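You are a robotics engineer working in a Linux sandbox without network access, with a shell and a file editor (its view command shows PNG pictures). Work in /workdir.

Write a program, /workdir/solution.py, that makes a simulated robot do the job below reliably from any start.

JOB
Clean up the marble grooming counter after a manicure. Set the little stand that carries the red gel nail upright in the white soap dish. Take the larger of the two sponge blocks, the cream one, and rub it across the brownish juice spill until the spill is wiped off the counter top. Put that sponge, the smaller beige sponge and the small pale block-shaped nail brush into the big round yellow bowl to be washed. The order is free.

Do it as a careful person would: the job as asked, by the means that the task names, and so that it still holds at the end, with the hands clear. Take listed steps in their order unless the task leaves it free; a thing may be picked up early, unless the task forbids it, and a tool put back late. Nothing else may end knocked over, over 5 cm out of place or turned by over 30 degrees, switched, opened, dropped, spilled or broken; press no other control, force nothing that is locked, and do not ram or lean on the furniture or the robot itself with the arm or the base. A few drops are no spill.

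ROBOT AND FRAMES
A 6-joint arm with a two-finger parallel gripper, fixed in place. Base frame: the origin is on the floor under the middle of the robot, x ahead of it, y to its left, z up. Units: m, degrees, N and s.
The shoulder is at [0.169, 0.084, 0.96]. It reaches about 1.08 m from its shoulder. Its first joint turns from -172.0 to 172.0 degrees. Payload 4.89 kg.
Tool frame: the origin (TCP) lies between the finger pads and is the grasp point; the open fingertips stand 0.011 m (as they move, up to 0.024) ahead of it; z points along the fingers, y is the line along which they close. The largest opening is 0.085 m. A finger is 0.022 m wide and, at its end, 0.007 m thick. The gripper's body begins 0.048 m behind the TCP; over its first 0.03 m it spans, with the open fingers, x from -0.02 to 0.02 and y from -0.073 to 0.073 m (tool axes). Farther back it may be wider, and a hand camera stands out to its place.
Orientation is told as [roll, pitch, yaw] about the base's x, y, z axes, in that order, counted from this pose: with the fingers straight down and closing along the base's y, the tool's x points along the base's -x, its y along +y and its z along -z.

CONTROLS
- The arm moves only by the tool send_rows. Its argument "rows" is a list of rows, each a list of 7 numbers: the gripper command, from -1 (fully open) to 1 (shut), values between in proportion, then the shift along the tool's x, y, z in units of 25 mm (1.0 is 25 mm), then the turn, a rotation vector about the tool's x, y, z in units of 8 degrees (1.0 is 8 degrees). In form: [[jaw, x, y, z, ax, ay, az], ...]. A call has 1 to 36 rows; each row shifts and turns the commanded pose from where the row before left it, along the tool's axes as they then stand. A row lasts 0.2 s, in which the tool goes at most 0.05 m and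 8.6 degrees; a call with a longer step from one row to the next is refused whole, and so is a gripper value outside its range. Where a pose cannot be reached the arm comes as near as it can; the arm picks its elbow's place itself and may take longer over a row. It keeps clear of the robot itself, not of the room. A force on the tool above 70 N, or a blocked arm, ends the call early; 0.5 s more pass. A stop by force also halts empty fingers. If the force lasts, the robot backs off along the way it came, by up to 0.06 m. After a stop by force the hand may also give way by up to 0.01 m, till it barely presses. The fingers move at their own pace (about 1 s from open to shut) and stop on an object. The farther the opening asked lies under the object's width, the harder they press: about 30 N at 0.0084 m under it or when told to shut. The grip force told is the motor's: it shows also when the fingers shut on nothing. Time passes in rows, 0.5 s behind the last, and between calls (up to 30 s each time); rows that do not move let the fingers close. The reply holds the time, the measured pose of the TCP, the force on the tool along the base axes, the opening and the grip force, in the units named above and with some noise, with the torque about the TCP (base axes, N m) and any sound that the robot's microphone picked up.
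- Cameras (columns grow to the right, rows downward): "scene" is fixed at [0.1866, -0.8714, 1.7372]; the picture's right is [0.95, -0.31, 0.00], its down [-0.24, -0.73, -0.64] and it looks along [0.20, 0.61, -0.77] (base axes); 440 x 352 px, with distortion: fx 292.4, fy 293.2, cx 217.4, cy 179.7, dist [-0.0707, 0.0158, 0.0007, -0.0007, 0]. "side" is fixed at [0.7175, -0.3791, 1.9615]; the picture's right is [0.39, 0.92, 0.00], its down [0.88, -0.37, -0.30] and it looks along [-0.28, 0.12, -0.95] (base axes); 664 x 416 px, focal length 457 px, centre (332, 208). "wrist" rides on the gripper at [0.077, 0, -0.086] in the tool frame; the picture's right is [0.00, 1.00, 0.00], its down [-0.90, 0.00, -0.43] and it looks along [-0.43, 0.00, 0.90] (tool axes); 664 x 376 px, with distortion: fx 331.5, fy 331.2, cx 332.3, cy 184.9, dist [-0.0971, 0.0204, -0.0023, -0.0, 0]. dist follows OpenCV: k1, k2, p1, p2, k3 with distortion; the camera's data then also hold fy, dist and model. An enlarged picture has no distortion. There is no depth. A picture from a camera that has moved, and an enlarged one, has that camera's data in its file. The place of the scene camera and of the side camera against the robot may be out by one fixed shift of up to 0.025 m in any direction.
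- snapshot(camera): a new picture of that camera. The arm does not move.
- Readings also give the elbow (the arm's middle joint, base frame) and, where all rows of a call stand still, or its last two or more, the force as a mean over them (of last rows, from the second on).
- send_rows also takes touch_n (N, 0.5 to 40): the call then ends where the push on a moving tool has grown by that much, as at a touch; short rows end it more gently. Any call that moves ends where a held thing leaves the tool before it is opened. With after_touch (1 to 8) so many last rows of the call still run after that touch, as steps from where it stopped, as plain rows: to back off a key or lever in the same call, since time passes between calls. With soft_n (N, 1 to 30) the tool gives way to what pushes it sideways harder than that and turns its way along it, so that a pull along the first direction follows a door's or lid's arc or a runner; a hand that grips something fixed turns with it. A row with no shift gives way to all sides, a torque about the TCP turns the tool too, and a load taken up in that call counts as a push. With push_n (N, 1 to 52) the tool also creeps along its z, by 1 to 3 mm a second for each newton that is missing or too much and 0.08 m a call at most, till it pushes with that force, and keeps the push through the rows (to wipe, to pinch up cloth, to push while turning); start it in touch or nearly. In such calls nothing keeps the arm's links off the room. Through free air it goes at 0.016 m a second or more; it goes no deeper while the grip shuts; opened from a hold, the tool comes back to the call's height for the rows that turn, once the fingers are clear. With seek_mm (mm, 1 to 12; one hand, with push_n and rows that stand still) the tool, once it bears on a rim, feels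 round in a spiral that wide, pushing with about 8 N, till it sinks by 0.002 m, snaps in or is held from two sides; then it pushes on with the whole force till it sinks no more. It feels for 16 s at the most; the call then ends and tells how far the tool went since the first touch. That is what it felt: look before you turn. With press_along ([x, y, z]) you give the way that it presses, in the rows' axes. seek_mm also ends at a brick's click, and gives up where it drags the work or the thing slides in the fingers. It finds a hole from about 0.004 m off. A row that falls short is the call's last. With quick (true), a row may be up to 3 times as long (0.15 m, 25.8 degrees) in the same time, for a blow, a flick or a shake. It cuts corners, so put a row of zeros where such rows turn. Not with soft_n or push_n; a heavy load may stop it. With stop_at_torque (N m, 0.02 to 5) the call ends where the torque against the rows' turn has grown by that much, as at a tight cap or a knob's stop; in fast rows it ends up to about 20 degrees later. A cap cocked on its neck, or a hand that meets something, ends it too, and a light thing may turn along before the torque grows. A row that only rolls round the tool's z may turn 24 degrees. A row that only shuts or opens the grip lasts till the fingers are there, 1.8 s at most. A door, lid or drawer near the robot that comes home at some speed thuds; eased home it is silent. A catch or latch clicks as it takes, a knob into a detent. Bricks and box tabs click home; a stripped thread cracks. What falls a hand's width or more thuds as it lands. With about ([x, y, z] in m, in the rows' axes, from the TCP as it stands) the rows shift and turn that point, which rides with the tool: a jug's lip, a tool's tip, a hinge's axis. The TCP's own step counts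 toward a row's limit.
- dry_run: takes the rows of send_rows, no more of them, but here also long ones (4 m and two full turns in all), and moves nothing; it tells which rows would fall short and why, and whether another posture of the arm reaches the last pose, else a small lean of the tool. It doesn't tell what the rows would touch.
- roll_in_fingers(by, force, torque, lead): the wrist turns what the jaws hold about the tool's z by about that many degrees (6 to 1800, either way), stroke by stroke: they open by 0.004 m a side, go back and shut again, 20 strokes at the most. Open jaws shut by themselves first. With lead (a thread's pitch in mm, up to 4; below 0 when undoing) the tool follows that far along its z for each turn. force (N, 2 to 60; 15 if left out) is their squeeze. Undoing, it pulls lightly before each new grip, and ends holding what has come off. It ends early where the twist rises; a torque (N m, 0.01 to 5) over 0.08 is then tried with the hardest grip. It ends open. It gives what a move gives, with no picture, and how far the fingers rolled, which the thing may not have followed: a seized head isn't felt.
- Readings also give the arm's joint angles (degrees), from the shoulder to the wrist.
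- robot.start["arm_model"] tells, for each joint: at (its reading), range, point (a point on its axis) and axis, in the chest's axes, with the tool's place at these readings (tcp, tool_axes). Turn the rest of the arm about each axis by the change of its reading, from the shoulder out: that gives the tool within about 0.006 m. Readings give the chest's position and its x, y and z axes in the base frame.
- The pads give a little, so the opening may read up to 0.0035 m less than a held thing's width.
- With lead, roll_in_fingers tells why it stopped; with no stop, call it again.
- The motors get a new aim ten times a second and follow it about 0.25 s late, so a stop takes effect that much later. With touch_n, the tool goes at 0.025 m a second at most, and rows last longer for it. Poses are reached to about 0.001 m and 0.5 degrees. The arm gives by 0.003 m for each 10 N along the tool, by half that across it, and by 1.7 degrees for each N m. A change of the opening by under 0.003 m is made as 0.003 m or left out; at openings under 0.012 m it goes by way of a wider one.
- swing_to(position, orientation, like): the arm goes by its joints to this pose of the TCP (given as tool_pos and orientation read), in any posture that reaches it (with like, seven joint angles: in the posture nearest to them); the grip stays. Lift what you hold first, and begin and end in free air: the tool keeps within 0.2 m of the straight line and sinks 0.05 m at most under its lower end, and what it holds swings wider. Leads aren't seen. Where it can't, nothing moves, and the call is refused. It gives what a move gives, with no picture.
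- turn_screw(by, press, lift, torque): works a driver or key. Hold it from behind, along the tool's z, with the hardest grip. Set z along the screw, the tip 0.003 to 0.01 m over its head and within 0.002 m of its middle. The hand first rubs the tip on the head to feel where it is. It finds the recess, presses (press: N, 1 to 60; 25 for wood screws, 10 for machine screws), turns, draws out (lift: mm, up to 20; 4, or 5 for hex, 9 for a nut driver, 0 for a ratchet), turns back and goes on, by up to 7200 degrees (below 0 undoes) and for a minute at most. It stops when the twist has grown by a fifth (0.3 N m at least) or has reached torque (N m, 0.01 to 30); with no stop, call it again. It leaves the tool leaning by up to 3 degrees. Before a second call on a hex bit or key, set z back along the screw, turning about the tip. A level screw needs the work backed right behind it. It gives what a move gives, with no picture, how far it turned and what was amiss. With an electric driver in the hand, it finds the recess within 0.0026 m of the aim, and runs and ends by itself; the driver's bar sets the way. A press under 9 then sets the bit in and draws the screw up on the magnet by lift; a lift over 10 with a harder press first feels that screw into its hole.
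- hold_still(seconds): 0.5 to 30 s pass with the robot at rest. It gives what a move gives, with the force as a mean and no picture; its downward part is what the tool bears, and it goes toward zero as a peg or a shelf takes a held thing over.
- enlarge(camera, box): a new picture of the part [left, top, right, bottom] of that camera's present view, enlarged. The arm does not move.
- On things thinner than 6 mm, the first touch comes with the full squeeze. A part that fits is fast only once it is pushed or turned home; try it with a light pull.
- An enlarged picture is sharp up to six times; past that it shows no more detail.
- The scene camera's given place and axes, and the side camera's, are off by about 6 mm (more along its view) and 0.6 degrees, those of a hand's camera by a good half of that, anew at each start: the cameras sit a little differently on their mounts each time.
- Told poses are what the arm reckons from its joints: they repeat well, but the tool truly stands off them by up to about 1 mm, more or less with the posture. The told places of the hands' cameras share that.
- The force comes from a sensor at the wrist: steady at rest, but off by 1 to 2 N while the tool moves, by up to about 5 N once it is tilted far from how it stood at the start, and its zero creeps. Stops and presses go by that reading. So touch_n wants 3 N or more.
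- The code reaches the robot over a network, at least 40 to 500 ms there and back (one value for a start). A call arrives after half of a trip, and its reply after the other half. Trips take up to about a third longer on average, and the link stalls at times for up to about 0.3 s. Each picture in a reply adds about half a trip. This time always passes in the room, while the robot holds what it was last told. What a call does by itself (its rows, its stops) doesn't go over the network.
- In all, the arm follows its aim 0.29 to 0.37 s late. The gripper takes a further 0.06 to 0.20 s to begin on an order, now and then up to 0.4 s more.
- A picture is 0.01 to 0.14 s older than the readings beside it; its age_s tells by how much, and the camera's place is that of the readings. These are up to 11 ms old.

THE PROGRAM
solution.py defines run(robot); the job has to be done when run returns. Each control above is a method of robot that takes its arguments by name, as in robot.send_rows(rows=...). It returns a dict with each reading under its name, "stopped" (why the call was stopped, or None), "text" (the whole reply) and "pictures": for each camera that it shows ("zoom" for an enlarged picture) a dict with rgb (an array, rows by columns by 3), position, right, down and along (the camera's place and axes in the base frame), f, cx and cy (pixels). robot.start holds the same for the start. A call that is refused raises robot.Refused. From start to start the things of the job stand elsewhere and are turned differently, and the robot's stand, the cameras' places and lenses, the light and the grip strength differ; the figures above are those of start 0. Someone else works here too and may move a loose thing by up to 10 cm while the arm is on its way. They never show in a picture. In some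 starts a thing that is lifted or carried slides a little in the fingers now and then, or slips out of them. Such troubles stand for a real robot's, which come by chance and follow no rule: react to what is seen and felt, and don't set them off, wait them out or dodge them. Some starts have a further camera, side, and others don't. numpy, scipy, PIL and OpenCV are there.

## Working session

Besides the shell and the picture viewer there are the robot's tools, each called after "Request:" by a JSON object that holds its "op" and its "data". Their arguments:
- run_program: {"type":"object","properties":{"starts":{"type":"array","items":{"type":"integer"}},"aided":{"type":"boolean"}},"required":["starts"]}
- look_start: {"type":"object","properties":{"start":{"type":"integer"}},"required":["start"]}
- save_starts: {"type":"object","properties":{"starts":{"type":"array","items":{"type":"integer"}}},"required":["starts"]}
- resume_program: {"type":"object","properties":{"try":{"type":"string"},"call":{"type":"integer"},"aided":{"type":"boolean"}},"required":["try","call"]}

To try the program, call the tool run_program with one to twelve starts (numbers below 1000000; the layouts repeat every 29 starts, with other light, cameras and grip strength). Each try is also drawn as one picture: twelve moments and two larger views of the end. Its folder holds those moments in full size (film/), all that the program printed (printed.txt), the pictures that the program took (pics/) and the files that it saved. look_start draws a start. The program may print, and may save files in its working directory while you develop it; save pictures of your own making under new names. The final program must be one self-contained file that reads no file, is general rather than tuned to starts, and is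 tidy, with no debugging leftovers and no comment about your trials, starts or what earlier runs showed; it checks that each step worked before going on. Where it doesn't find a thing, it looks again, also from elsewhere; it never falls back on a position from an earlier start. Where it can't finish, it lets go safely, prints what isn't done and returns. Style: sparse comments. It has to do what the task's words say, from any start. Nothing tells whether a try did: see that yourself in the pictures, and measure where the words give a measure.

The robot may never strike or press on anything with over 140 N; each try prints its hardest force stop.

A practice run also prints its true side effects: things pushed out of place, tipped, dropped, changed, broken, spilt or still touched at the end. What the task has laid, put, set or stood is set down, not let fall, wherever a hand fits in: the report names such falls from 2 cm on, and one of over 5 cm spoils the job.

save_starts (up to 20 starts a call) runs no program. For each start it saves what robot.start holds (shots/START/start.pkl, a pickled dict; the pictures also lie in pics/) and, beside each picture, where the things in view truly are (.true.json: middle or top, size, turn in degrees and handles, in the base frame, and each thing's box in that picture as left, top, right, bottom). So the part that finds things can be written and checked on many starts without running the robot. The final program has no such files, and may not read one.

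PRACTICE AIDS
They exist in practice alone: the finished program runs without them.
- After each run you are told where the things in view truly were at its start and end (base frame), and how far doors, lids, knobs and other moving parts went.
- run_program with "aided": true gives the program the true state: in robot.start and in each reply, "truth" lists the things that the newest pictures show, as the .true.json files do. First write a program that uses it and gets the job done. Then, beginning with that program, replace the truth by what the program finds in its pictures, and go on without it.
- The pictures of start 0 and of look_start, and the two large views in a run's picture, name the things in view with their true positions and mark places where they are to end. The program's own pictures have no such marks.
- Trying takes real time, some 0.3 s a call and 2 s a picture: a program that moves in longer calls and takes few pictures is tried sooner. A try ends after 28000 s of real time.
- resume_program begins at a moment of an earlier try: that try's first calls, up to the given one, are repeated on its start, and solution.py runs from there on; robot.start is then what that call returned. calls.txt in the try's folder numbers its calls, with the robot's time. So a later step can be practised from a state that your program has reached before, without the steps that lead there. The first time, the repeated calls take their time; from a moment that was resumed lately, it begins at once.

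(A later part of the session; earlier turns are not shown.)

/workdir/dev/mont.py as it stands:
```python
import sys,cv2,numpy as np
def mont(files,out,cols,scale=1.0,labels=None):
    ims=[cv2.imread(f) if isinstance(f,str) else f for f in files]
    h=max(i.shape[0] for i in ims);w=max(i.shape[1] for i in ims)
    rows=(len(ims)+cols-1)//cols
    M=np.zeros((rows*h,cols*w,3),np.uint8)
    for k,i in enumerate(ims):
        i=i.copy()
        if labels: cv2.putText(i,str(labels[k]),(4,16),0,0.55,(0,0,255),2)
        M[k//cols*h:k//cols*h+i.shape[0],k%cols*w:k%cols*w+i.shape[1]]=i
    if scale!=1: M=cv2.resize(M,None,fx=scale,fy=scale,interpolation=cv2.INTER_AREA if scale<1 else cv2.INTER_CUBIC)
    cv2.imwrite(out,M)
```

View /workdir/dev/m1.png

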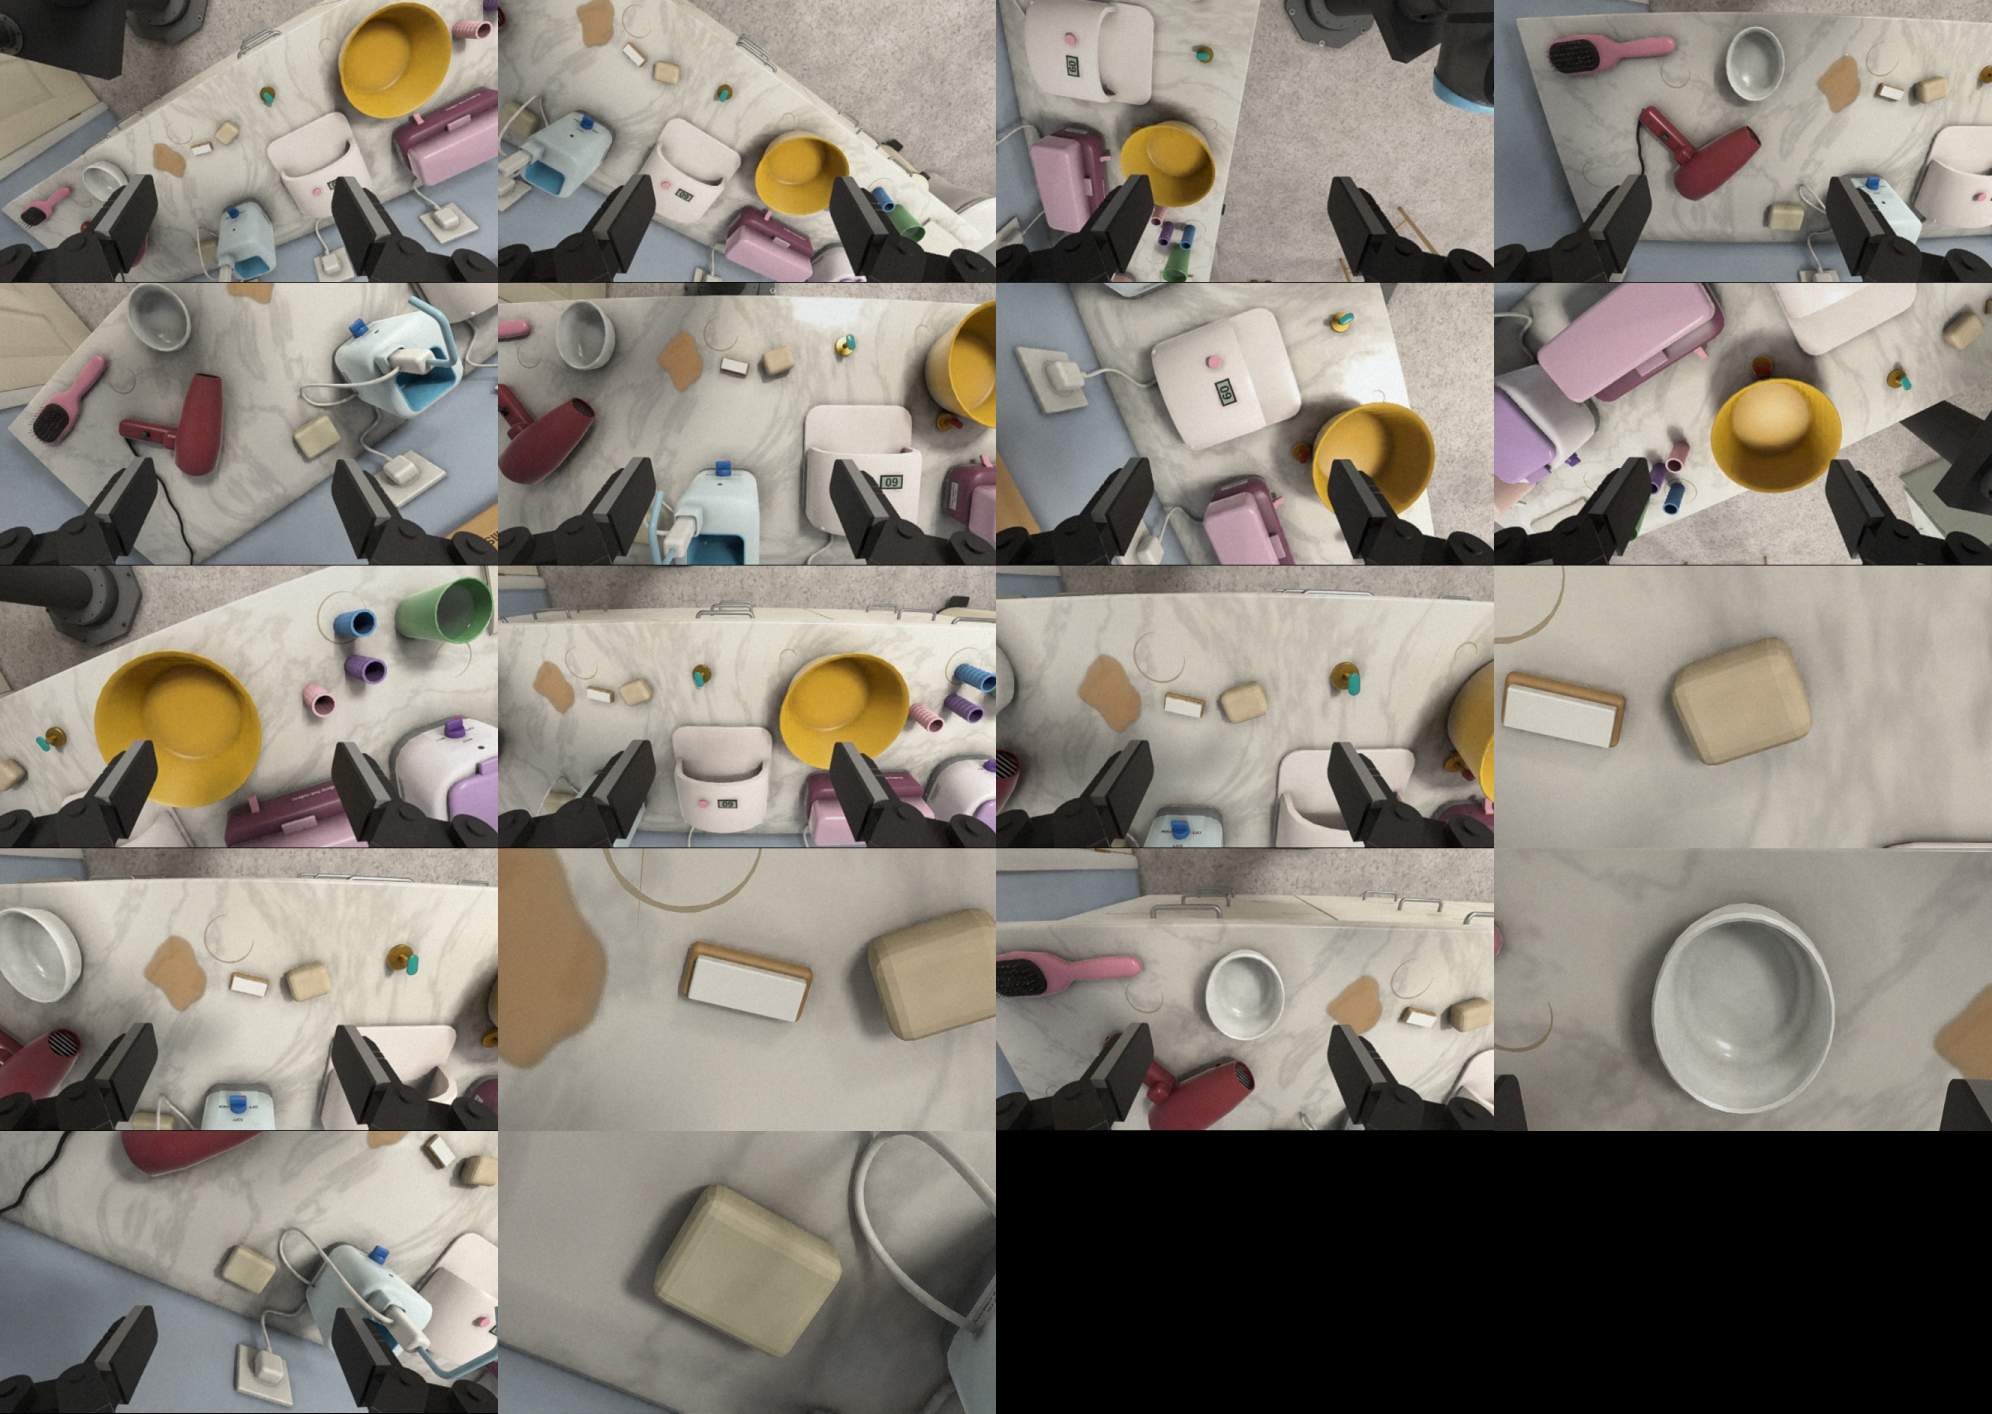

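```bash
cd /workdir
mkdir -p src && cat > src/10_view.py <<'E'
class Frame:
    """The counter's frame: x along the front edge, y from it toward the robot, z up from the top."""

    def __init__(self):
        self.angle = 0.0
        self.origin = np.array([0.0, 0.0, COUNTER_HEIGHT])
        self.mount = np.zeros(6)

    @property
    def axes(self):
        return about_z(self.angle)

    def point(self, p):
        return (np.asarray(p, float) - self.origin) @ self.axes


class View:
    """An undistorted picture with its camera, corrected by the frame's mounting error."""

    def __init__(self, picture, frame, opening=None):
        self.frame = frame
        self.told_place = np.array(picture['position'], float)
        self.told_axes = np.column_stack([picture[k] for k in ('right', 'down', 'along')])
        self.K = np.array([[picture['f'], 0, picture['cx']],
                           [0, picture.get('fy', picture['f']), picture['cy']], [0, 0, 1.0]])
        self.rgb = np.ascontiguousarray(picture['rgb'])
        self.valid = np.ones(self.rgb.shape[:2], np.uint8)
        if 'dist' in picture:
            self.rgb = cv2.undistort(self.rgb, self.K, np.array(picture['dist'], float))
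        self.size = self.rgb.shape[1::-1]

    def camera(self, mount=None):
        mount = self.frame.mount if mount is None else mount
        place = self.frame.point(self.told_place + self.told_axes @ mount[:3])
        return place, self.frame.axes.T @ self.told_axes @ Rotation.from_rotvec(mount[3:]).as_matrix()

    def project(self, points):
        place, axes = self.camera()
        q = (np.asarray(points, float) - place) @ axes @ self.K.T
        return q[..., :2] / np.maximum(q[..., 2:], 1e-3)

    def on_plane(self, pixels, z=0.0, mount=None):
        place, axes = self.camera(mount)
        pixels = np.asarray(pixels, float)
        rays = np.concatenate([pixels, np.ones_like(pixels[..., :1])], -1) @ np.linalg.inv(self.K).T @ axes.T
        return place + rays * (z - place[2]) / np.minimum(rays[..., 2:], -1e-3)

    def flatten(self, image, grid, z=0.0):
        place, axes = self.camera()
        to_world = np.array([[grid.step, 0, grid.low[0] - place[0]],
                             [0, grid.step, grid.low[1] - place[1]], [0, 0, z - place[2]]])
        H = self.K @ axes.T @ to_world
        flat = cv2.warpPerspective(image, H, grid.size, flags=cv2.INTER_LINEAR | cv2.WARP_INVERSE_MAP)
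        flat[grid.cells @ H[2, :2] + H[2, 2] < 0.05] = 0
        return flat


class Grid:
    def __init__(self, low, high, step):
        self.low, self.step = np.array(low[:2], float), step
        self.size = tuple(int(n) for n in np.ceil((np.array(high[:2]) - self.low) / step))
        self.cells = np.dstack(np.meshgrid(*(np.arange(n, dtype=np.float32) for n in self.size)))

    def point(self, cell):
        return self.low + np.asarray(cell, float) * self.step

    def cell(self, point):
        return (np.asarray(point, float)[..., :2] - self.low) / self.step
E
cat > src/00_head.py <<'E'
import itertools

import cv2
import numpy as np
from scipy import ndimage, optimize
from scipy.spatial.transform import Rotation

COUNTER_HEIGHT = 0.84


def about_z(degrees):
    return Rotation.from_euler('z', degrees, degrees=True).as_matrix()
E
cat > dev/t1.py <<'E'
import sys,pickle;sys.path.insert(0,'dev')
from mont import mont
for f in ('00_head','10_view'): exec(open(f'src/{f}.py').read())
out=[]
for s in (0,4,7,12,14,18):
    D=pickle.load(open(f'runs/005_start{s}/shots.pkl','rb'))
    F=Frame(); F.angle=45
    g=Grid((-0.7,-1.25),(1.1,-0.2),0.004)
    for t,p,r in D['shots'][:3]:
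        v=View(p,F); out.append(v.flatten(v.rgb,g)[::-1,:,::-1])
mont(out,'dev/m1.png',3)
E
python3 dev/t1.py
```

```text
(no output)
```

View /workdir/dev/m1.png

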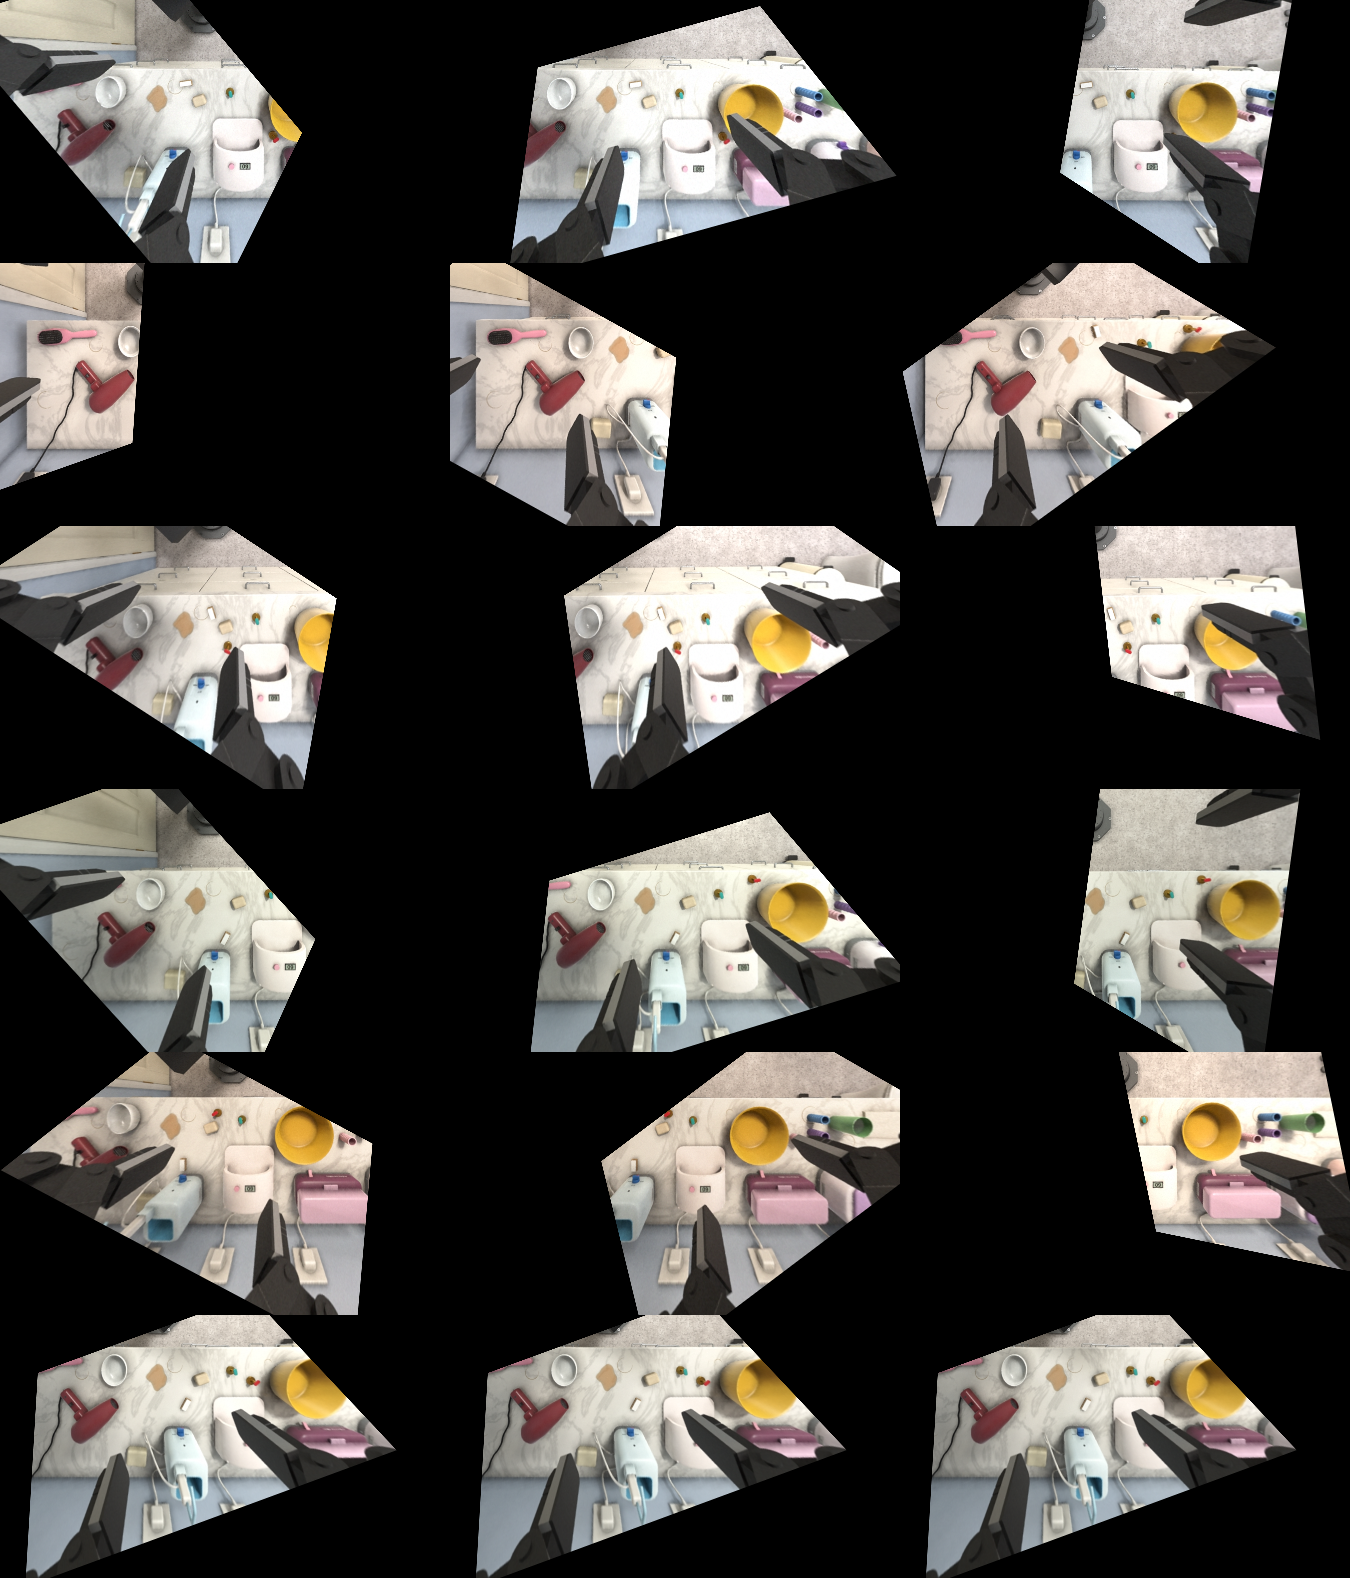

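```bash
cd /workdir && cat > src/00_head.py <<'E'
import itertools

import cv2
import numpy as np
from scipy import ndimage, optimize
from scipy.spatial.transform import Rotation

COUNTER_HEIGHT = 0.84
COUNTER_DEPTH = 0.52
FULL_OPENING = 0.085
FINGERS_DOWN = np.diag([-1.0, 1.0, -1.0])
UP = np.array([0.0, 0.0, 1.0])


def about_z(degrees):
    return Rotation.from_euler('z', degrees, degrees=True).as_matrix()


def unit(v):
    return v / np.maximum(np.linalg.norm(v, axis=-1, keepdims=True), 1e-9)


def direction(degrees):
    return np.stack([np.cos(np.radians(degrees)), np.sin(np.radians(degrees))], -1)


def bearing(v):
    return np.degrees(np.arctan2(v[..., 1], v[..., 0]))


def wrap(degrees):
    return (degrees + 180) % 360 - 180


def fingertip(opening):
    """How far the fingertips stand ahead of the TCP."""
    return np.sqrt(0.0571 ** 2 - (opening / 2 - 0.0063) ** 2) - 0.0329


def hand_balls(opening):
    """Balls (x, y, z, radius) in the tool frame that cover the gripper and its camera."""
    y, z = 500 * opening, 1000 * fingertip(opening)
    knuckle = np.array([y + 24, z - 49])
    crank = np.array([np.interp(y, [0, 21, 42.5], v) for v in ([53, 60, 62], [-63, -73, -90])])
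    finger = [(x, y + 3.5, z - d, 3.8) for x in (-7.5, 0, 7.5) for d in (3.8, 11, 19, 27, 34)]
    finger += [(0, y + 7, z - d, 7) for d in (13, 23, 33)]
    finger += [(x, y + 13, z - 45, 8) for x in (-6, 6)]
    finger += [(x, *q, 8) for x in (-6, 6) for q in np.linspace(knuckle, crank, 5)]
    finger += [(x, *q, 8) for x in (-11, 11) for q in np.linspace((y + 6, z - 43), (13, -80), 4)]
    finger += [(0, 9, -67, 20), (0, 22, -86, 20), (-49, 5, -91, 10), (-49, 5, -110, 10)]
    balls = finger + [(x, -y, z, r) for x, y, z, r in finger]
    balls += [(*(27 * direction(a)), -112, 12) for a in range(0, 360, 30)]
    balls += [(0, 0, d, 40) for d in (-138, -165, -195)] + [(84, 0, -99, 21), (55, 0, -115, 10)]
    return np.array(balls) / 1000
E
cat > src/10_view.py <<'E'
class Frame:
    """The counter's frame: x along the front edge, y from it toward the robot, z up from the top."""

    def __init__(self):
        self.axes = np.eye(3)
        self.origin = COUNTER_HEIGHT * UP
        self.mount = np.zeros(6)

    def point(self, p):
        return (np.asarray(p, float) - self.origin) @ self.axes

    def move(self, degrees, shift):
        self.axes = self.axes @ about_z(degrees)
        self.origin = self.origin + self.axes @ shift


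class Grid:
    def __init__(self, low, high, step):
        self.low, self.step = np.array(low[:2], float), step
        self.size = tuple(int(n) for n in np.ceil((np.array(high[:2]) - self.low) / step))
        self.cells = np.dstack(np.meshgrid(*(np.arange(n, dtype=np.float32) for n in self.size)))

    def point(self, cell):
        return self.low + np.asarray(cell, float) * self.step


class View:
    """An undistorted picture of the hand camera, with the fingers masked out."""

    def __init__(self, picture, frame, hand):
        self.frame = frame
        self.told_place = np.array(picture['position'], float)
        self.told_axes = np.column_stack([picture[k] for k in ('right', 'down', 'along')])
        self.K = np.array([[picture['f'], 0, picture['cx']],
                           [0, picture.get('fy', picture['f']), picture['cy']], [0, 0, 1.0]])
        self.rgb = cv2.undistort(np.ascontiguousarray(picture['rgb']), self.K,
                                 np.array(picture.get('dist', np.zeros(5)), float))
        self.valid = np.zeros(self.rgb.shape[:2], np.uint8)
        self.valid[2:-2, 2:-2] = 1
        depth = self.depth(hand[:, :3])
        for ball, d in zip(hand[depth > 0.035], depth[depth > 0.035]):
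            cv2.circle(self.valid, self.project(ball[:3]).astype(int).tolist(),
                       int((ball[3] + 0.005) / d * self.K[0, 0]), 0, -1)

    def camera(self, mount=None):
        mount = self.frame.mount if mount is None else mount
        place = self.frame.point(self.told_place + self.told_axes @ mount[:3])
        return place, self.frame.axes.T @ self.told_axes @ Rotation.from_rotvec(mount[3:]).as_matrix()

    def depth(self, points):
        place, axes = self.camera()
        return (np.asarray(points, float) - place) @ axes[:, 2]

    def project(self, points):
        place, axes = self.camera()
        q = (np.asarray(points, float) - place) @ axes @ self.K.T
        return q[..., :2] / np.maximum(q[..., 2:], 1e-3)

    def on_plane(self, pixels, z=0.0, mount=None):
        place, axes = self.camera(mount)
        pixels = np.asarray(pixels, float)
        rays = np.concatenate([pixels, np.ones_like(pixels[..., :1])], -1) @ np.linalg.inv(self.K).T @ axes.T
        return place + rays * (z - place[2]) / np.minimum(rays[..., 2:], -1e-3)

    def flatten(self, image, grid, z=0.0):
        """The image as it falls on a level plane, seen from above."""
        place, axes = self.camera()
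        H = self.K @ axes.T @ np.array([[grid.step, 0, grid.low[0] - place[0]],
                                        [0, grid.step, grid.low[1] - place[1]], [0, 0, z - place[2]]])
        flat = cv2.warpPerspective(image, H, grid.size, flags=cv2.INTER_LINEAR | cv2.WARP_INVERSE_MAP)
        flat[grid.cells @ H[2, :2] + H[2, 2] < 0.05] = 0
        return flat

    def seen(self, grid, z=0.0, border=1):
        return cv2.erode(self.flatten(self.valid, grid, z), np.ones((2 * border + 1,) * 2, np.uint8)) > 0

    def logs(self, blur=0.8):
        return np.log(cv2.GaussianBlur(self.rgb.astype(np.float32), (0, 0), blur) + 8)


def slopes(image):
    return np.dstack([cv2.Sobel(image, cv2.CV_32F, *axis) / 8 for axis in ((1, 0), (0, 1))])


def align_frame(views, frame, angles):
    """Lay the frame on the pair of lines made by the blue wall and the counter's front edge."""
    grid = Grid(frame.point([-1.0, -1.0, 0]) * 0 - 1.4, (1.4, 1.4), 0.004)
    places, to_blue, to_bright = [], [], []
    for view in views:
        flat, seen = view.flatten(view.logs(1.2), grid), view.seen(grid, border=2)
        seen &= np.linalg.norm(grid.point(grid.cells) - view.camera()[0][:2], axis=-1) < 0.75
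        places.append(grid.point(grid.cells[seen]))
        for store, image, full in ((to_blue, flat[..., 2] - flat[..., 0], 0.03), (to_bright, flat.mean(-1), 0.03)):
            slope = slopes(image)[seen]
            store.append(slope / np.maximum(np.linalg.norm(slope, axis=-1, keepdims=True), full))
    places, to_blue, to_bright = (np.concatenate(a) for a in (places, to_blue, to_bright))
    depth, best = round(COUNTER_DEPTH / grid.step), (0, 0, 0)
    for angle in angles:
        normal = direction(angle + 90)
        rows = np.round((places @ normal + 2) / grid.step).astype(int)
        wall, edge = (ndimage.gaussian_filter1d(np.bincount(rows, -slope @ normal, 1001), 1.0)
                      for slope in (to_blue, to_bright))
        score = np.maximum(wall[:-depth], 0) * (ndimage.maximum_filter1d(abs(edge), 5)[depth:] + 0.5 * wall[:-depth].clip(0))
        best = max(best, (score.max(), angle, (score.argmax() + depth) * grid.step - 2))
    frame.move(best[1], [0, best[2], 0])
    return best[0]


def calibrate(views, frame):
    """Find the camera's mounting error and the top's height from marble patterns seen in several views."""
    grid = Grid((-0.55, -0.5), (0.9, -0.01), 0.0015)
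    half, slack = 14, 9
    flats = []
    for view in views:
        flat = view.flatten(view.logs().mean(-1), grid)
        seen = view.seen(grid, border=half + 4)
        seen &= np.linalg.norm(grid.point(grid.cells) - view.camera()[0][:2], axis=-1) < 0.45
        flats.append((np.clip(flat - cv2.GaussianBlur(flat, (0, 0), 4), -0.08, 0.08), seen))
    pairs = []
    for a, b in itertools.combinations(range(len(views)), 2):
        both = (flats[a][1] & flats[b][1])
        found = []
        for row in range(half + slack, grid.size[1] - half - slack, half):
            for col in range(half + slack, grid.size[0] - half - slack, half):
                if not both[row, col]:
                    continue
                patch = flats[a][0][row - half:row + half + 1, col - half:col + half + 1]
                area = flats[b][0][row - half - slack:row + half + slack + 1, col - half - slack:col + half + slack + 1]
                fit = cv2.matchTemplate(area, patch, cv2.TM_CCOEFF_NORMED)
                _, peak, _, (x, y) = cv2.minMaxLoc(fit)
                if peak < 0.6 or min(x, y) == 0 or max(x, y) == 2 * slack:
                    continue
                near = fit[y - 1:y + 2, x - 1:x + 2]
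                slope = np.array([near[1, 2] - near[1, 0], near[2, 1] - near[0, 1]]) / 2
                mixed = (near[0, 2] + near[2, 0] - near[0, 0] - near[2, 2]) / 4
                bend = np.array([[2 * peak - near[1, 0] - near[1, 2], mixed], [mixed, 2 * peak - near[0, 1] - near[2, 1]]])
                if np.linalg.eigvalsh(bend)[0] > 0.04:
                    found.append([(col, row), np.array([col + x, row + y]) - slack + np.linalg.solve(bend, slope)])
        if found:
            points = np.pad(grid.point(found), ((0, 0), (0, 0), (0, 1)))
            pairs.append((views[a], views[a].project(points[:, 0]), views[b], views[b].project(points[:, 1])))
    if sum(len(pair[1]) for pair in pairs) < 30:
        return False
    spread = np.array([0.004] * 3 + [0.007] * 3 + [0.005])

    def misfit(x):
        mount, z = (x * spread)[:6], (x * spread)[6]
        gaps = np.concatenate([a.on_plane(p, z, mount) - b.on_plane(q, z, mount) for a, p, b, q in pairs])[:, :2]
        size = np.linalg.norm(gaps, axis=1, keepdims=True) + 1e-9
        return np.concatenate([(gaps / size * np.sqrt(np.log1p((size / tolerance) ** 2))).ravel(), x])

    x = np.append(frame.mount, 0) / spread
    for tolerance in (0.003, 0.0015, 0.0007):
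        x = optimize.least_squares(misfit, x).x
    frame.mount = (x * spread)[:6]
    frame.move(0, (x * spread)[6] * UP)
    frame.debug = (sum(len(pair[1]) for pair in pairs), np.median(np.abs(misfit(x))))
    return True
E
cat > dev/load.py <<'E'
import sys,pickle,glob,time;sys.path.insert(0,'dev')
from mont import mont
import numpy as np
for f in sorted(glob.glob('src/*.py')): exec(compile(open(f).read(),f,'exec'))
np.set_printoptions(precision=4,suppress=True,linewidth=160)
STARTS=(0,2,4,5,7,8,9,10,12,14,16,18)
def mkview(p,r,F):
    R=F.axes.T@Rotation.from_euler('xyz',r['orientation'],degrees=True).as_matrix()@FINGERS_DOWN
    h=hand_balls(min(r['gripper_width'],0.085)); h[:,:3]=F.point(r['tool_pos'])+h[:,:3]@R.T
    return View(p,F,h)
def load(s):
    D=pickle.load(open(f'runs/005_start{s}/shots.pkl','rb'))
    F=Frame(); V=[]; last=None
    for t,p,r in D['shots']:
        last=r or last; v=mkview(p,last,F); v.tag=t; V.append(v)
    T={}
    for t in D['things']: T.setdefault(t['name'],t)
    return D,F,V,T
E
cat > dev/t2.py <<'E'
exec(open('dev/load.py').read())
for s in STARTS:
    D,F,V,T=load(s)
    t0=time.time()
    az=bearing(np.array(D['start']['tool_pos']))
    sc=align_frame(V[:3],F,az+90+np.arange(-56,57,1.0))
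    ms=T['makeup sponge']['centre']
    a=(bearing(F.axes[:,0]).round(2),F.point(ms)[1].round(4),round(sc))
    t1=time.time()
    calibrate(V[:10],F); calibrate(V[:10],F)
    t2=time.time()
    align_frame(V[:10],F,np.arange(-2,2.1,0.2))
    print(s,*a,'|',bearing(F.axes[:,0]).round(2),F.point(ms)[1].round(4),F.origin[2].round(4),(F.mount*1000).round(1),F.debug[0],F.debug[1].round(2),round(t1-t0,1),round(t2-t1,1))
    pickle.dump((F.axes,F.origin,F.mount),open(f'dev/frame{s}.pkl','wb'))
E
python3 dev/t2.py
```

```text
0 44.38 -0.1232 110751 | 45.18 -0.1207 0.8406 [ 2.3  2.5 -2.   1.7  3.4 -3.2] 2350 0.36 0.3 6.2
2 50.29 -0.2923 16298 | 51.69 -0.3411 0.8399 [-2.   2.4  2.9  4.9  0.2  1.8] 1351 0.36 0.2 3.7
4 45.08 -0.1263 112897 | 44.88 -0.1218 0.8406 [-1.1  2.8 -2.4 -0.4  4.6 -0.5] 1821 0.4 0.2 4.5
5 44.6 -0.1287 45318 | 45.0 -0.1221 0.8404 [ 2.8  0.5  2.2 -3.9 12.4 -1.2] 2218 0.36 0.2 5.4Traceback (most recent call last):
  File "/workdir/dev/t2.py", line 13, in <module>
    print(s,*a,'|',bearing(F.axes[:,0]).round(2),F.point(ms)[1].round(4),F.origin[2].round(4),(F.mount*1000).round(1),F.debug[0],F.debug[1].round(2),round(t1-t0,1),round(t2-t1,1))
                                                                                                                      ^^^^^^^
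AttributeError: 'Frame' object has no attribute 'debug'
```

```bash
cd /workdir && sed -i 's/view.camera()\[0\]\[:2\], axis=-1) < 0.75/view.camera()[0][:2], axis=-1) < 1.2/; s/Grid(frame.point(\[-1.0, -1.0, 0\]) \* 0 - 1.4, (1.4, 1.4), 0.004)/Grid((-1.4, -1.4), (1.4, 1.4), 0.004)/' src/10_view.py && python3 dev/t2.py; cat > dev/t3.py <<'E'
exec(open('dev/load.py').read())
for s in range(20):
    d=pickle.load(open(f'shots/{s}/start.pkl','rb'))
    F=Frame(); v=mkview(d['pictures']['wrist'],d,F)
    import json
    ms=[t for t in json.load(open(f'shots/{s}/pics/000_wrist.true.json'))['things'] if t['name']=='makeup sponge'][0]['centre']
    az=bearing(np.array(d['tool_pos']))
    sc=align_frame([v],F,az+90+np.arange(-56,57,1.0))
    print(s,bearing(F.axes[:,0]).round(1),F.point(ms)[1].round(3),round(sc),end=' | ')
E
python3 dev/t3.py
```

```text
0 44.38 -0.1232 123966 | 45.18 -0.1207 0.8406 [ 2.3  2.5 -2.   1.7  3.4 -3.2] 2350 0.36 0.3 6.4
2 50.29 -0.2923 17645 | 48.49 -0.1389 0.8399 [-2.   2.4  2.9  4.9  0.2  1.8] 1351 0.36 0.3 3.9
4 45.08 -0.1263 117718 | 44.88 -0.1218 0.8406 [-1.1  2.8 -2.4 -0.4  4.6 -0.5] 1821 0.4 0.2 4.4
5 43.6 -0.1251 50492 | 45.0 -0.1222 0.8405 [ 2.8  0.5  2.1 -4.1 12.3 -1.1] 2201 0.36 0.2 5.3
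0 45.4 -0.117 5450 | 1 45.6 -0.134 9053 | 2 45.3 -0.114 3724 | 3 45.2 -0.121 13561 | 4 45.1 -0.122 15190 | 5 44.6 -0.113 11164 | 6 45.5 -0.116 28710 | 7 45.6 -0.13 6090 | 8 43.9 -0.126 6248 | 9 45.1 -0.13 17998 | 10 44.0 -0.125 10947 | 11 44.9 -0.12 7429 | 12 45.4 -0.124 9216 | 13 45.3 -0.129 6844 | 14 43.8 -0.133 10979 | 15 45.8 -0.132 21227 | 16 44.8 -0.126 18197 | 17 45.5 -0.127 8098 | 18 45.6 -0.123 19695 | 19 44.6 -0.117 25226 | Traceback (most recent call last):
  File "/workdir/dev/t2.py", line 13, in <module>
    print(s,*a,'|',bearing(F.axes[:,0]).round(2),F.point(ms)[1].round(4),F.origin[2].round(4),(F.mount*1000).round(1),F.debug[0],F.debug[1].round(2),round(t1-t0,1),round(t2-t1,1))
                                                                                                                      ^^^^^^^
AttributeError: 'Frame' object has no attribute 'debug'
```

```bash
cd /workdir && cat > dev/t4.py <<'E'
exec(open('dev/load.py').read())
out=[]
for s in (2,7):
    D,F,V,T=load(s)
    az=bearing(np.array(D['start']['tool_pos']))
    sc=align_frame(V[:3],F,az+90+np.arange(-56,57,1.0))
    print(bearing(F.axes[:,0]),F.origin)
    g=Grid((-1,-1),(1,0.3),0.004)
    for v in V[:3]:
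        im=(v.flatten(v.rgb,g)*v.seen(g)[...,None])[...,::-1].copy()
        im[250]=im[120]=(0,0,255); out.append(im[::-1])
mont(out,'dev/m1.png',3,scale=0.8)
E
python3 dev/t4.py
```

```text
50.29317233259733 [ 0.28   -0.2325  0.84  ]
45.60818604020662 [-0.0314  0.0308  0.84  ]
```

View /workdir/dev/m1.png

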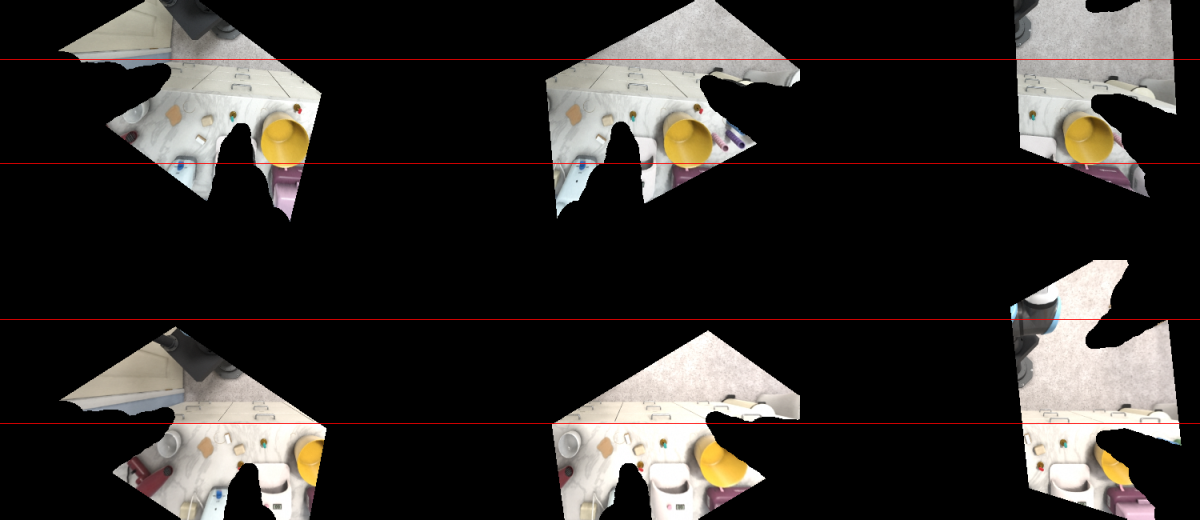

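```bash
cd /workdir && sed -i 's/align_frame(V\[:3\],F,az/align_frame(V[3:6],F,az/' dev/t2.py && python3 dev/t2.py | cut -c1-150 && cat >> dev/load.py <<'E'
def loadc(s):
    D,F,V,T=load(s); F.axes,F.origin,F.mount=pickle.load(open(f'dev/frame{s}.pkl','rb'))
    P={k:F.point(t.get('centre',t.get('top'))) for k,t in T.items()}
    return D,F,V,T,P
E
cat > dev/t5.py <<'E'
exec(open('dev/load.py').read())
from collections import defaultdict
S=defaultdict(list)
def feat(L): return np.stack([L[...,0]-L[...,2], L[...,1]-(L[...,0]+L[...,2])/2, L.mean(-1)],-1)
for s in STARTS:
    D,F,V,T,P=loadc(s)
    m=P['makeup sponge']*[1,1,0]
    pts={'ms':m+[0,0,.028],'fs':P['face sponge']*[1,1,0]+[0,0,.03],'spill':m+[-.17,0.0,0],'brushtop':P['nail brush']*[1,1,0]+[0,0,.013],'red':P['gel nail stand']*[1,1,0]+[0,0,.031],
     'teal':m+[.12,.03,.031],'brass':m+[.12,.042,.005],'bowl':P['spinbowl'],'dish':P['soap dish']*[1,1,0]+[0,0,.005],'lamp':m+[.15,-.24,.089],'button':m+[.12,-.19,.095],'dial':m+[-.09,-.178,.056],'lid':m+[.45,-.26,.11],'dryer':m+[-.38,-.14,.08],
     'mL':m+[-.25,-.15,0],'mLL':m+[-.36,-.3,0],'mR':m+[.2,.09,0],'mRR':m+[.5,.1,0],'flos':m+[-.06,-.21,.178]}
    for v in V[3:]:
        if v.tag.endswith('z'): continue
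        L=feat(v.logs())
        g=Grid((m[0]-.7,-.5),(m[0]+.7,-.02),.005)
        fl=v.flatten(L,g)[v.seen(g)]
        ok=(abs(fl[:,0])<.35)&(fl[:,2]>np.log(70))&(fl[:,2]<np.log(245))
        ref=np.median(fl[ok],0)
        S['ref'].append(ref)
        for k,p in pts.items():
            u=v.project(p).round().astype(int)
            if 3<u[0]<660 and 3<u[1]<372 and v.valid[u[1],u[0]] and np.hypot(*(p-v.camera()[0])[:2])<0.28: S[k].append(L[u[1],u[0]]-ref)
for k,a in S.items():
    a=np.array(a); print('%-9s'%k,len(a),*[np.percentile(a[:,i],[2,15,50,85,98]).round(2) for i in range(3)])
E
python3 dev/t5.py
```

```text
0 44.38 -0.1232 53624 | 45.18 -0.1207 0.8406 [ 2.3  2.5 -2.   1.7  3.4 -3.2] 2350 0.36 0.2 6.5
2 45.29 -0.1183 76782 | 45.09 -0.122 0.8397 [-1.9  2.7  3.3  5.5  0.   1.8] 1385 0.37 0.2 3.8
4 45.08 -0.1263 58968 | 44.88 -0.1218 0.8406 [-1.1  2.8 -2.4 -0.4  4.6 -0.5] 1821 0.4 0.2 4.6
5 44.6 -0.1247 50920 | 45.0 -0.1221 0.8404 [ 2.7  0.4  2.1 -4.3 12.4 -1.1] 2229 0.38 0.2 5.5
7 45.61 -0.1304 70064 | 45.21 -0.1251 0.8401 [ 1.2  2.  -3.4 -1.4 -3.6  7.9] 2048 0.38 0.2 5.4
8 44.95 -0.1285 58126 | 44.95 -0.1205 0.839 [ 1.5  1.9 -4.4 -4.1  0.2 -0.4] 1496 0.6 0.2 5.7
9 44.15 -0.1184 41106 | 44.95 -0.1213 0.8404 [-1.5  3.7  3.6 -6.7 -1.8 -3.8] 1692 0.46 0.2 5.5
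10 43.96 -0.1171 44087 | 45.16 -0.1204 0.8412 [  2.8   2.6   3.2  -0.7   0.4 -11.1] 1071 0.66 0.2 5.5
12 45.36 -0.1241 75940 | 44.96 -0.1224 0.8422 [-0.2  0.8 -1.3 -3.5 -1.3  4. ] 2449 0.34 0.2 6.1
14 44.84 -0.1275 60502 | 44.84 -0.1235 0.8403 [  4.1   0.4 -12.1  -0.   -1.9   0.6] 1309 0.53 0.2 5.8
16 44.75 -0.1257 50165 | 44.75 -0.1217 0.8415 [ 2.   1.1 -1.2 -5.  -2.6 -1.9] 1851 0.43 0.2 5.7
18 44.58 -0.117 46445 | 44.98 -0.1217 0.8405 [ 3.6 -2.4  1.7 -4.7 -2.7 -1.8] 2711 0.24 0.2 5.8
ref       132 [-0.02  0.    0.07  0.13  0.16] [-0.    0.    0.01  0.02  0.03] [5.06 5.14 5.27 5.32 5.36]
spill     66 [0.38 0.39 0.43 0.5  0.51] [0.02 0.02 0.03 0.03 0.04] [-0.37 -0.34 -0.24 -0.17 -0.07]
brushtop  56 [-0.13 -0.06 -0.03 -0.02  0.9 ] [-0.01 -0.01 -0.    0.01  0.29] [-0.52  0.05  0.21  0.33  0.37]
dish      44 [-0.06 -0.04 -0.03 -0.02 -0.02] [-0.    0.    0.    0.01  0.01] [-0.44 -0.29 -0.02  0.13  0.2 ]
dryer     31 [0.54 0.55 0.57 0.59 0.6 ] [-0.42 -0.41 -0.39 -0.38 -0.37] [-0.92 -0.86 -0.81 -0.75 -0.7 ]
mL        54 [-0.01 -0.    0.    0.01  0.01] [-0.   -0.    0.    0.    0.01] [-0.05  0.01  0.11  0.19  0.23]
fs        28 [0.12 0.13 0.14 0.15 0.15] [0.04 0.04 0.04 0.04 0.05] [-0.25 -0.14 -0.08 -0.    0.05]
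dial      52 [-1.36 -1.32 -1.2  -1.03 -0.83] [0.   0.04 0.08 0.11 0.14] [-1.24 -0.99 -0.8  -0.65 -0.45]
mLL       25 [-0.01 -0.01  0.    0.01  0.01] [-0.01 -0.   -0.    0.    0.  ] [-0.01  0.01  0.09  0.14  0.18]
flos      41 [-0.3  -0.12 -0.1   0.02  0.03] [-0.02 -0.01  0.01  0.02  0.06] [-0.15  0.    0.1   0.29  0.33]
ms        49 [0.14 0.16 0.17 0.18 0.19] [0.02 0.02 0.03 0.03 0.05] [-0.17 -0.03  0.    0.13  0.19]
teal      58 [-1.06 -1.04 -0.97 -0.73 -0.39] [0.19 0.38 0.5  0.53 0.54] [-0.58 -0.55 -0.49 -0.31 -0.11]
brass     59 [-0.69 -0.32  0.87  0.95  1.02] [0.04 0.15 0.25 0.28 0.36] [-0.92 -0.85 -0.56  0.1   0.26]
mR        49 [-0.13 -0.06 -0.01 -0.    0.  ] [-0.02 -0.01 -0.    0.    0.01] [0.06 0.12 0.16 0.27 0.32]
red       40 [0.33 0.93 1.14 1.27 1.34] [-0.8  -0.76 -0.69 -0.22  0.42] [-1.66 -0.93 -0.82 -0.54 -0.14]
lamp      11 [-0.02 -0.01  0.    0.01  0.01] [-0.02 -0.02 -0.01 -0.01 -0.  ] [0.1  0.13 0.16 0.2  0.23]
button    20 [0.13 0.15 0.16 0.17 0.17] [-0.21 -0.2  -0.2  -0.19 -0.18] [-0.07 -0.02  0.03  0.09  0.16]
bowl      38 [0.29 0.39 1.16 1.21 1.24] [0.09 0.1  0.36 0.38 0.4 ] [-0.49 -0.43 -0.34  0.02  0.08]
mRR       16 [-0.09 -0.07 -0.03 -0.01 -0.  ] [-0.02 -0.    0.    0.01  0.02] [0.13 0.17 0.2  0.25 0.36]
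lid       9 [0.   0.   0.01 0.01 0.01] [-0.14 -0.14 -0.13 -0.13 -0.13] [-0.06 -0.06 -0.02 -0.01  0.04]
```

```bash
cd /workdir && sed -i 's/    frame.debug = (sum(len(pair\[1\]) for pair in pairs), np.median(np.abs(misfit(x))))/    frame.debug = (sum(len(pair[1]) for pair in pairs), np.median(np.abs(misfit(x))), pairs)/' src/10_view.py && cat > dev/t6.py <<'E'
exec(open('dev/load.py').read())
out=[]
for s in (10,14,8):
    D,F,V,T,P=loadc(s)
    calibrate(V[:10],F); print(s,F.mount*1000,F.origin[2],[round(p['age_s'],2) for t,p,r in D['shots'][:10]])
    im=np.full((330,900,3),255,np.uint8)
    for a,p,b,q in F.debug[2]:
        A=a.on_plane(p)[:,:2]; g=b.on_plane(q)[:,:2]-A
        if len(g)>60: print((V.index(a),V.index(b),len(g)),(np.median(g,0)*1000).round(1),round(float(np.median(np.linalg.norm(g,axis=1))*1000),1),end='; ')
        for x,y in zip(A,g):
            c=((x-[-0.55,0.02])*[600,-600]).astype(int); n=np.linalg.norm(y)
            cv2.line(im,c.tolist(),(c+y*[1500,-1500]).astype(int).tolist(),(0,150,0) if n<0.001 else (0,0,255),1)
    print(); out.append(im)
mont(out,'dev/m1.png',1)
E
python3 dev/t6.py
```

```text
10 [  2.6418   2.6091   3.3752  -0.7201   0.5386 -10.8726] 0.841173843983009 [0.11, 0.12, 0.12, 0.11, 0.12, 0.12, 0.1, 0.12, 0.1, 0.13]
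(0, 1, 73) [ 0.4 -0.2] 1.0; (0, 5, 62) [ 0.3 -0.2] 1.1; (0, 9, 88) [-0.2 -0.5] 0.7; (1, 9, 66) [-0.2 -0.2] 1.0; (3, 4, 76) [0.3 0.4] 0.9; (3, 5, 79) [0.8 0.3] 1.2; 
14 [  3.9918   0.4987 -12.2266  -0.0919  -1.8614   0.6738] 0.8403748606473183 [0.09, 0.07, 0.08, 0.08, 0.09, 0.07, 0.08, 0.06, 0.07, 0.08]
(0, 1, 73) [0.5 0.2] 0.9; (0, 9, 89) [-0.1 -0.4] 0.7; (3, 4, 94) [ 0.3 -0.1] 0.8; (3, 5, 76) [ 0.1 -0.2] 0.6; 
8 [ 1.6166  1.7325 -4.498  -4.542   0.047  -0.3035] 0.8392114025989594 [0.03, 0.03, 0.05, 0.05, 0.05, 0.04, 0.06, 0.05, 0.06, 0.03]
(0, 1, 89) [-0.  -0.4] 0.8; (0, 5, 62) [-0.8 -0.2] 1.2; (0, 9, 108) [-0.6  0.1] 0.8; (1, 5, 77) [-0.5  0.4] 1.0; (1, 9, 86) [-0.3  0.5] 0.9; (3, 4, 102) [0.  0.1] 0.6; (3, 5, 84) [0.2 0.2] 0.5; (5, 9, 74) [0.2 0.3] 0.9; 
```

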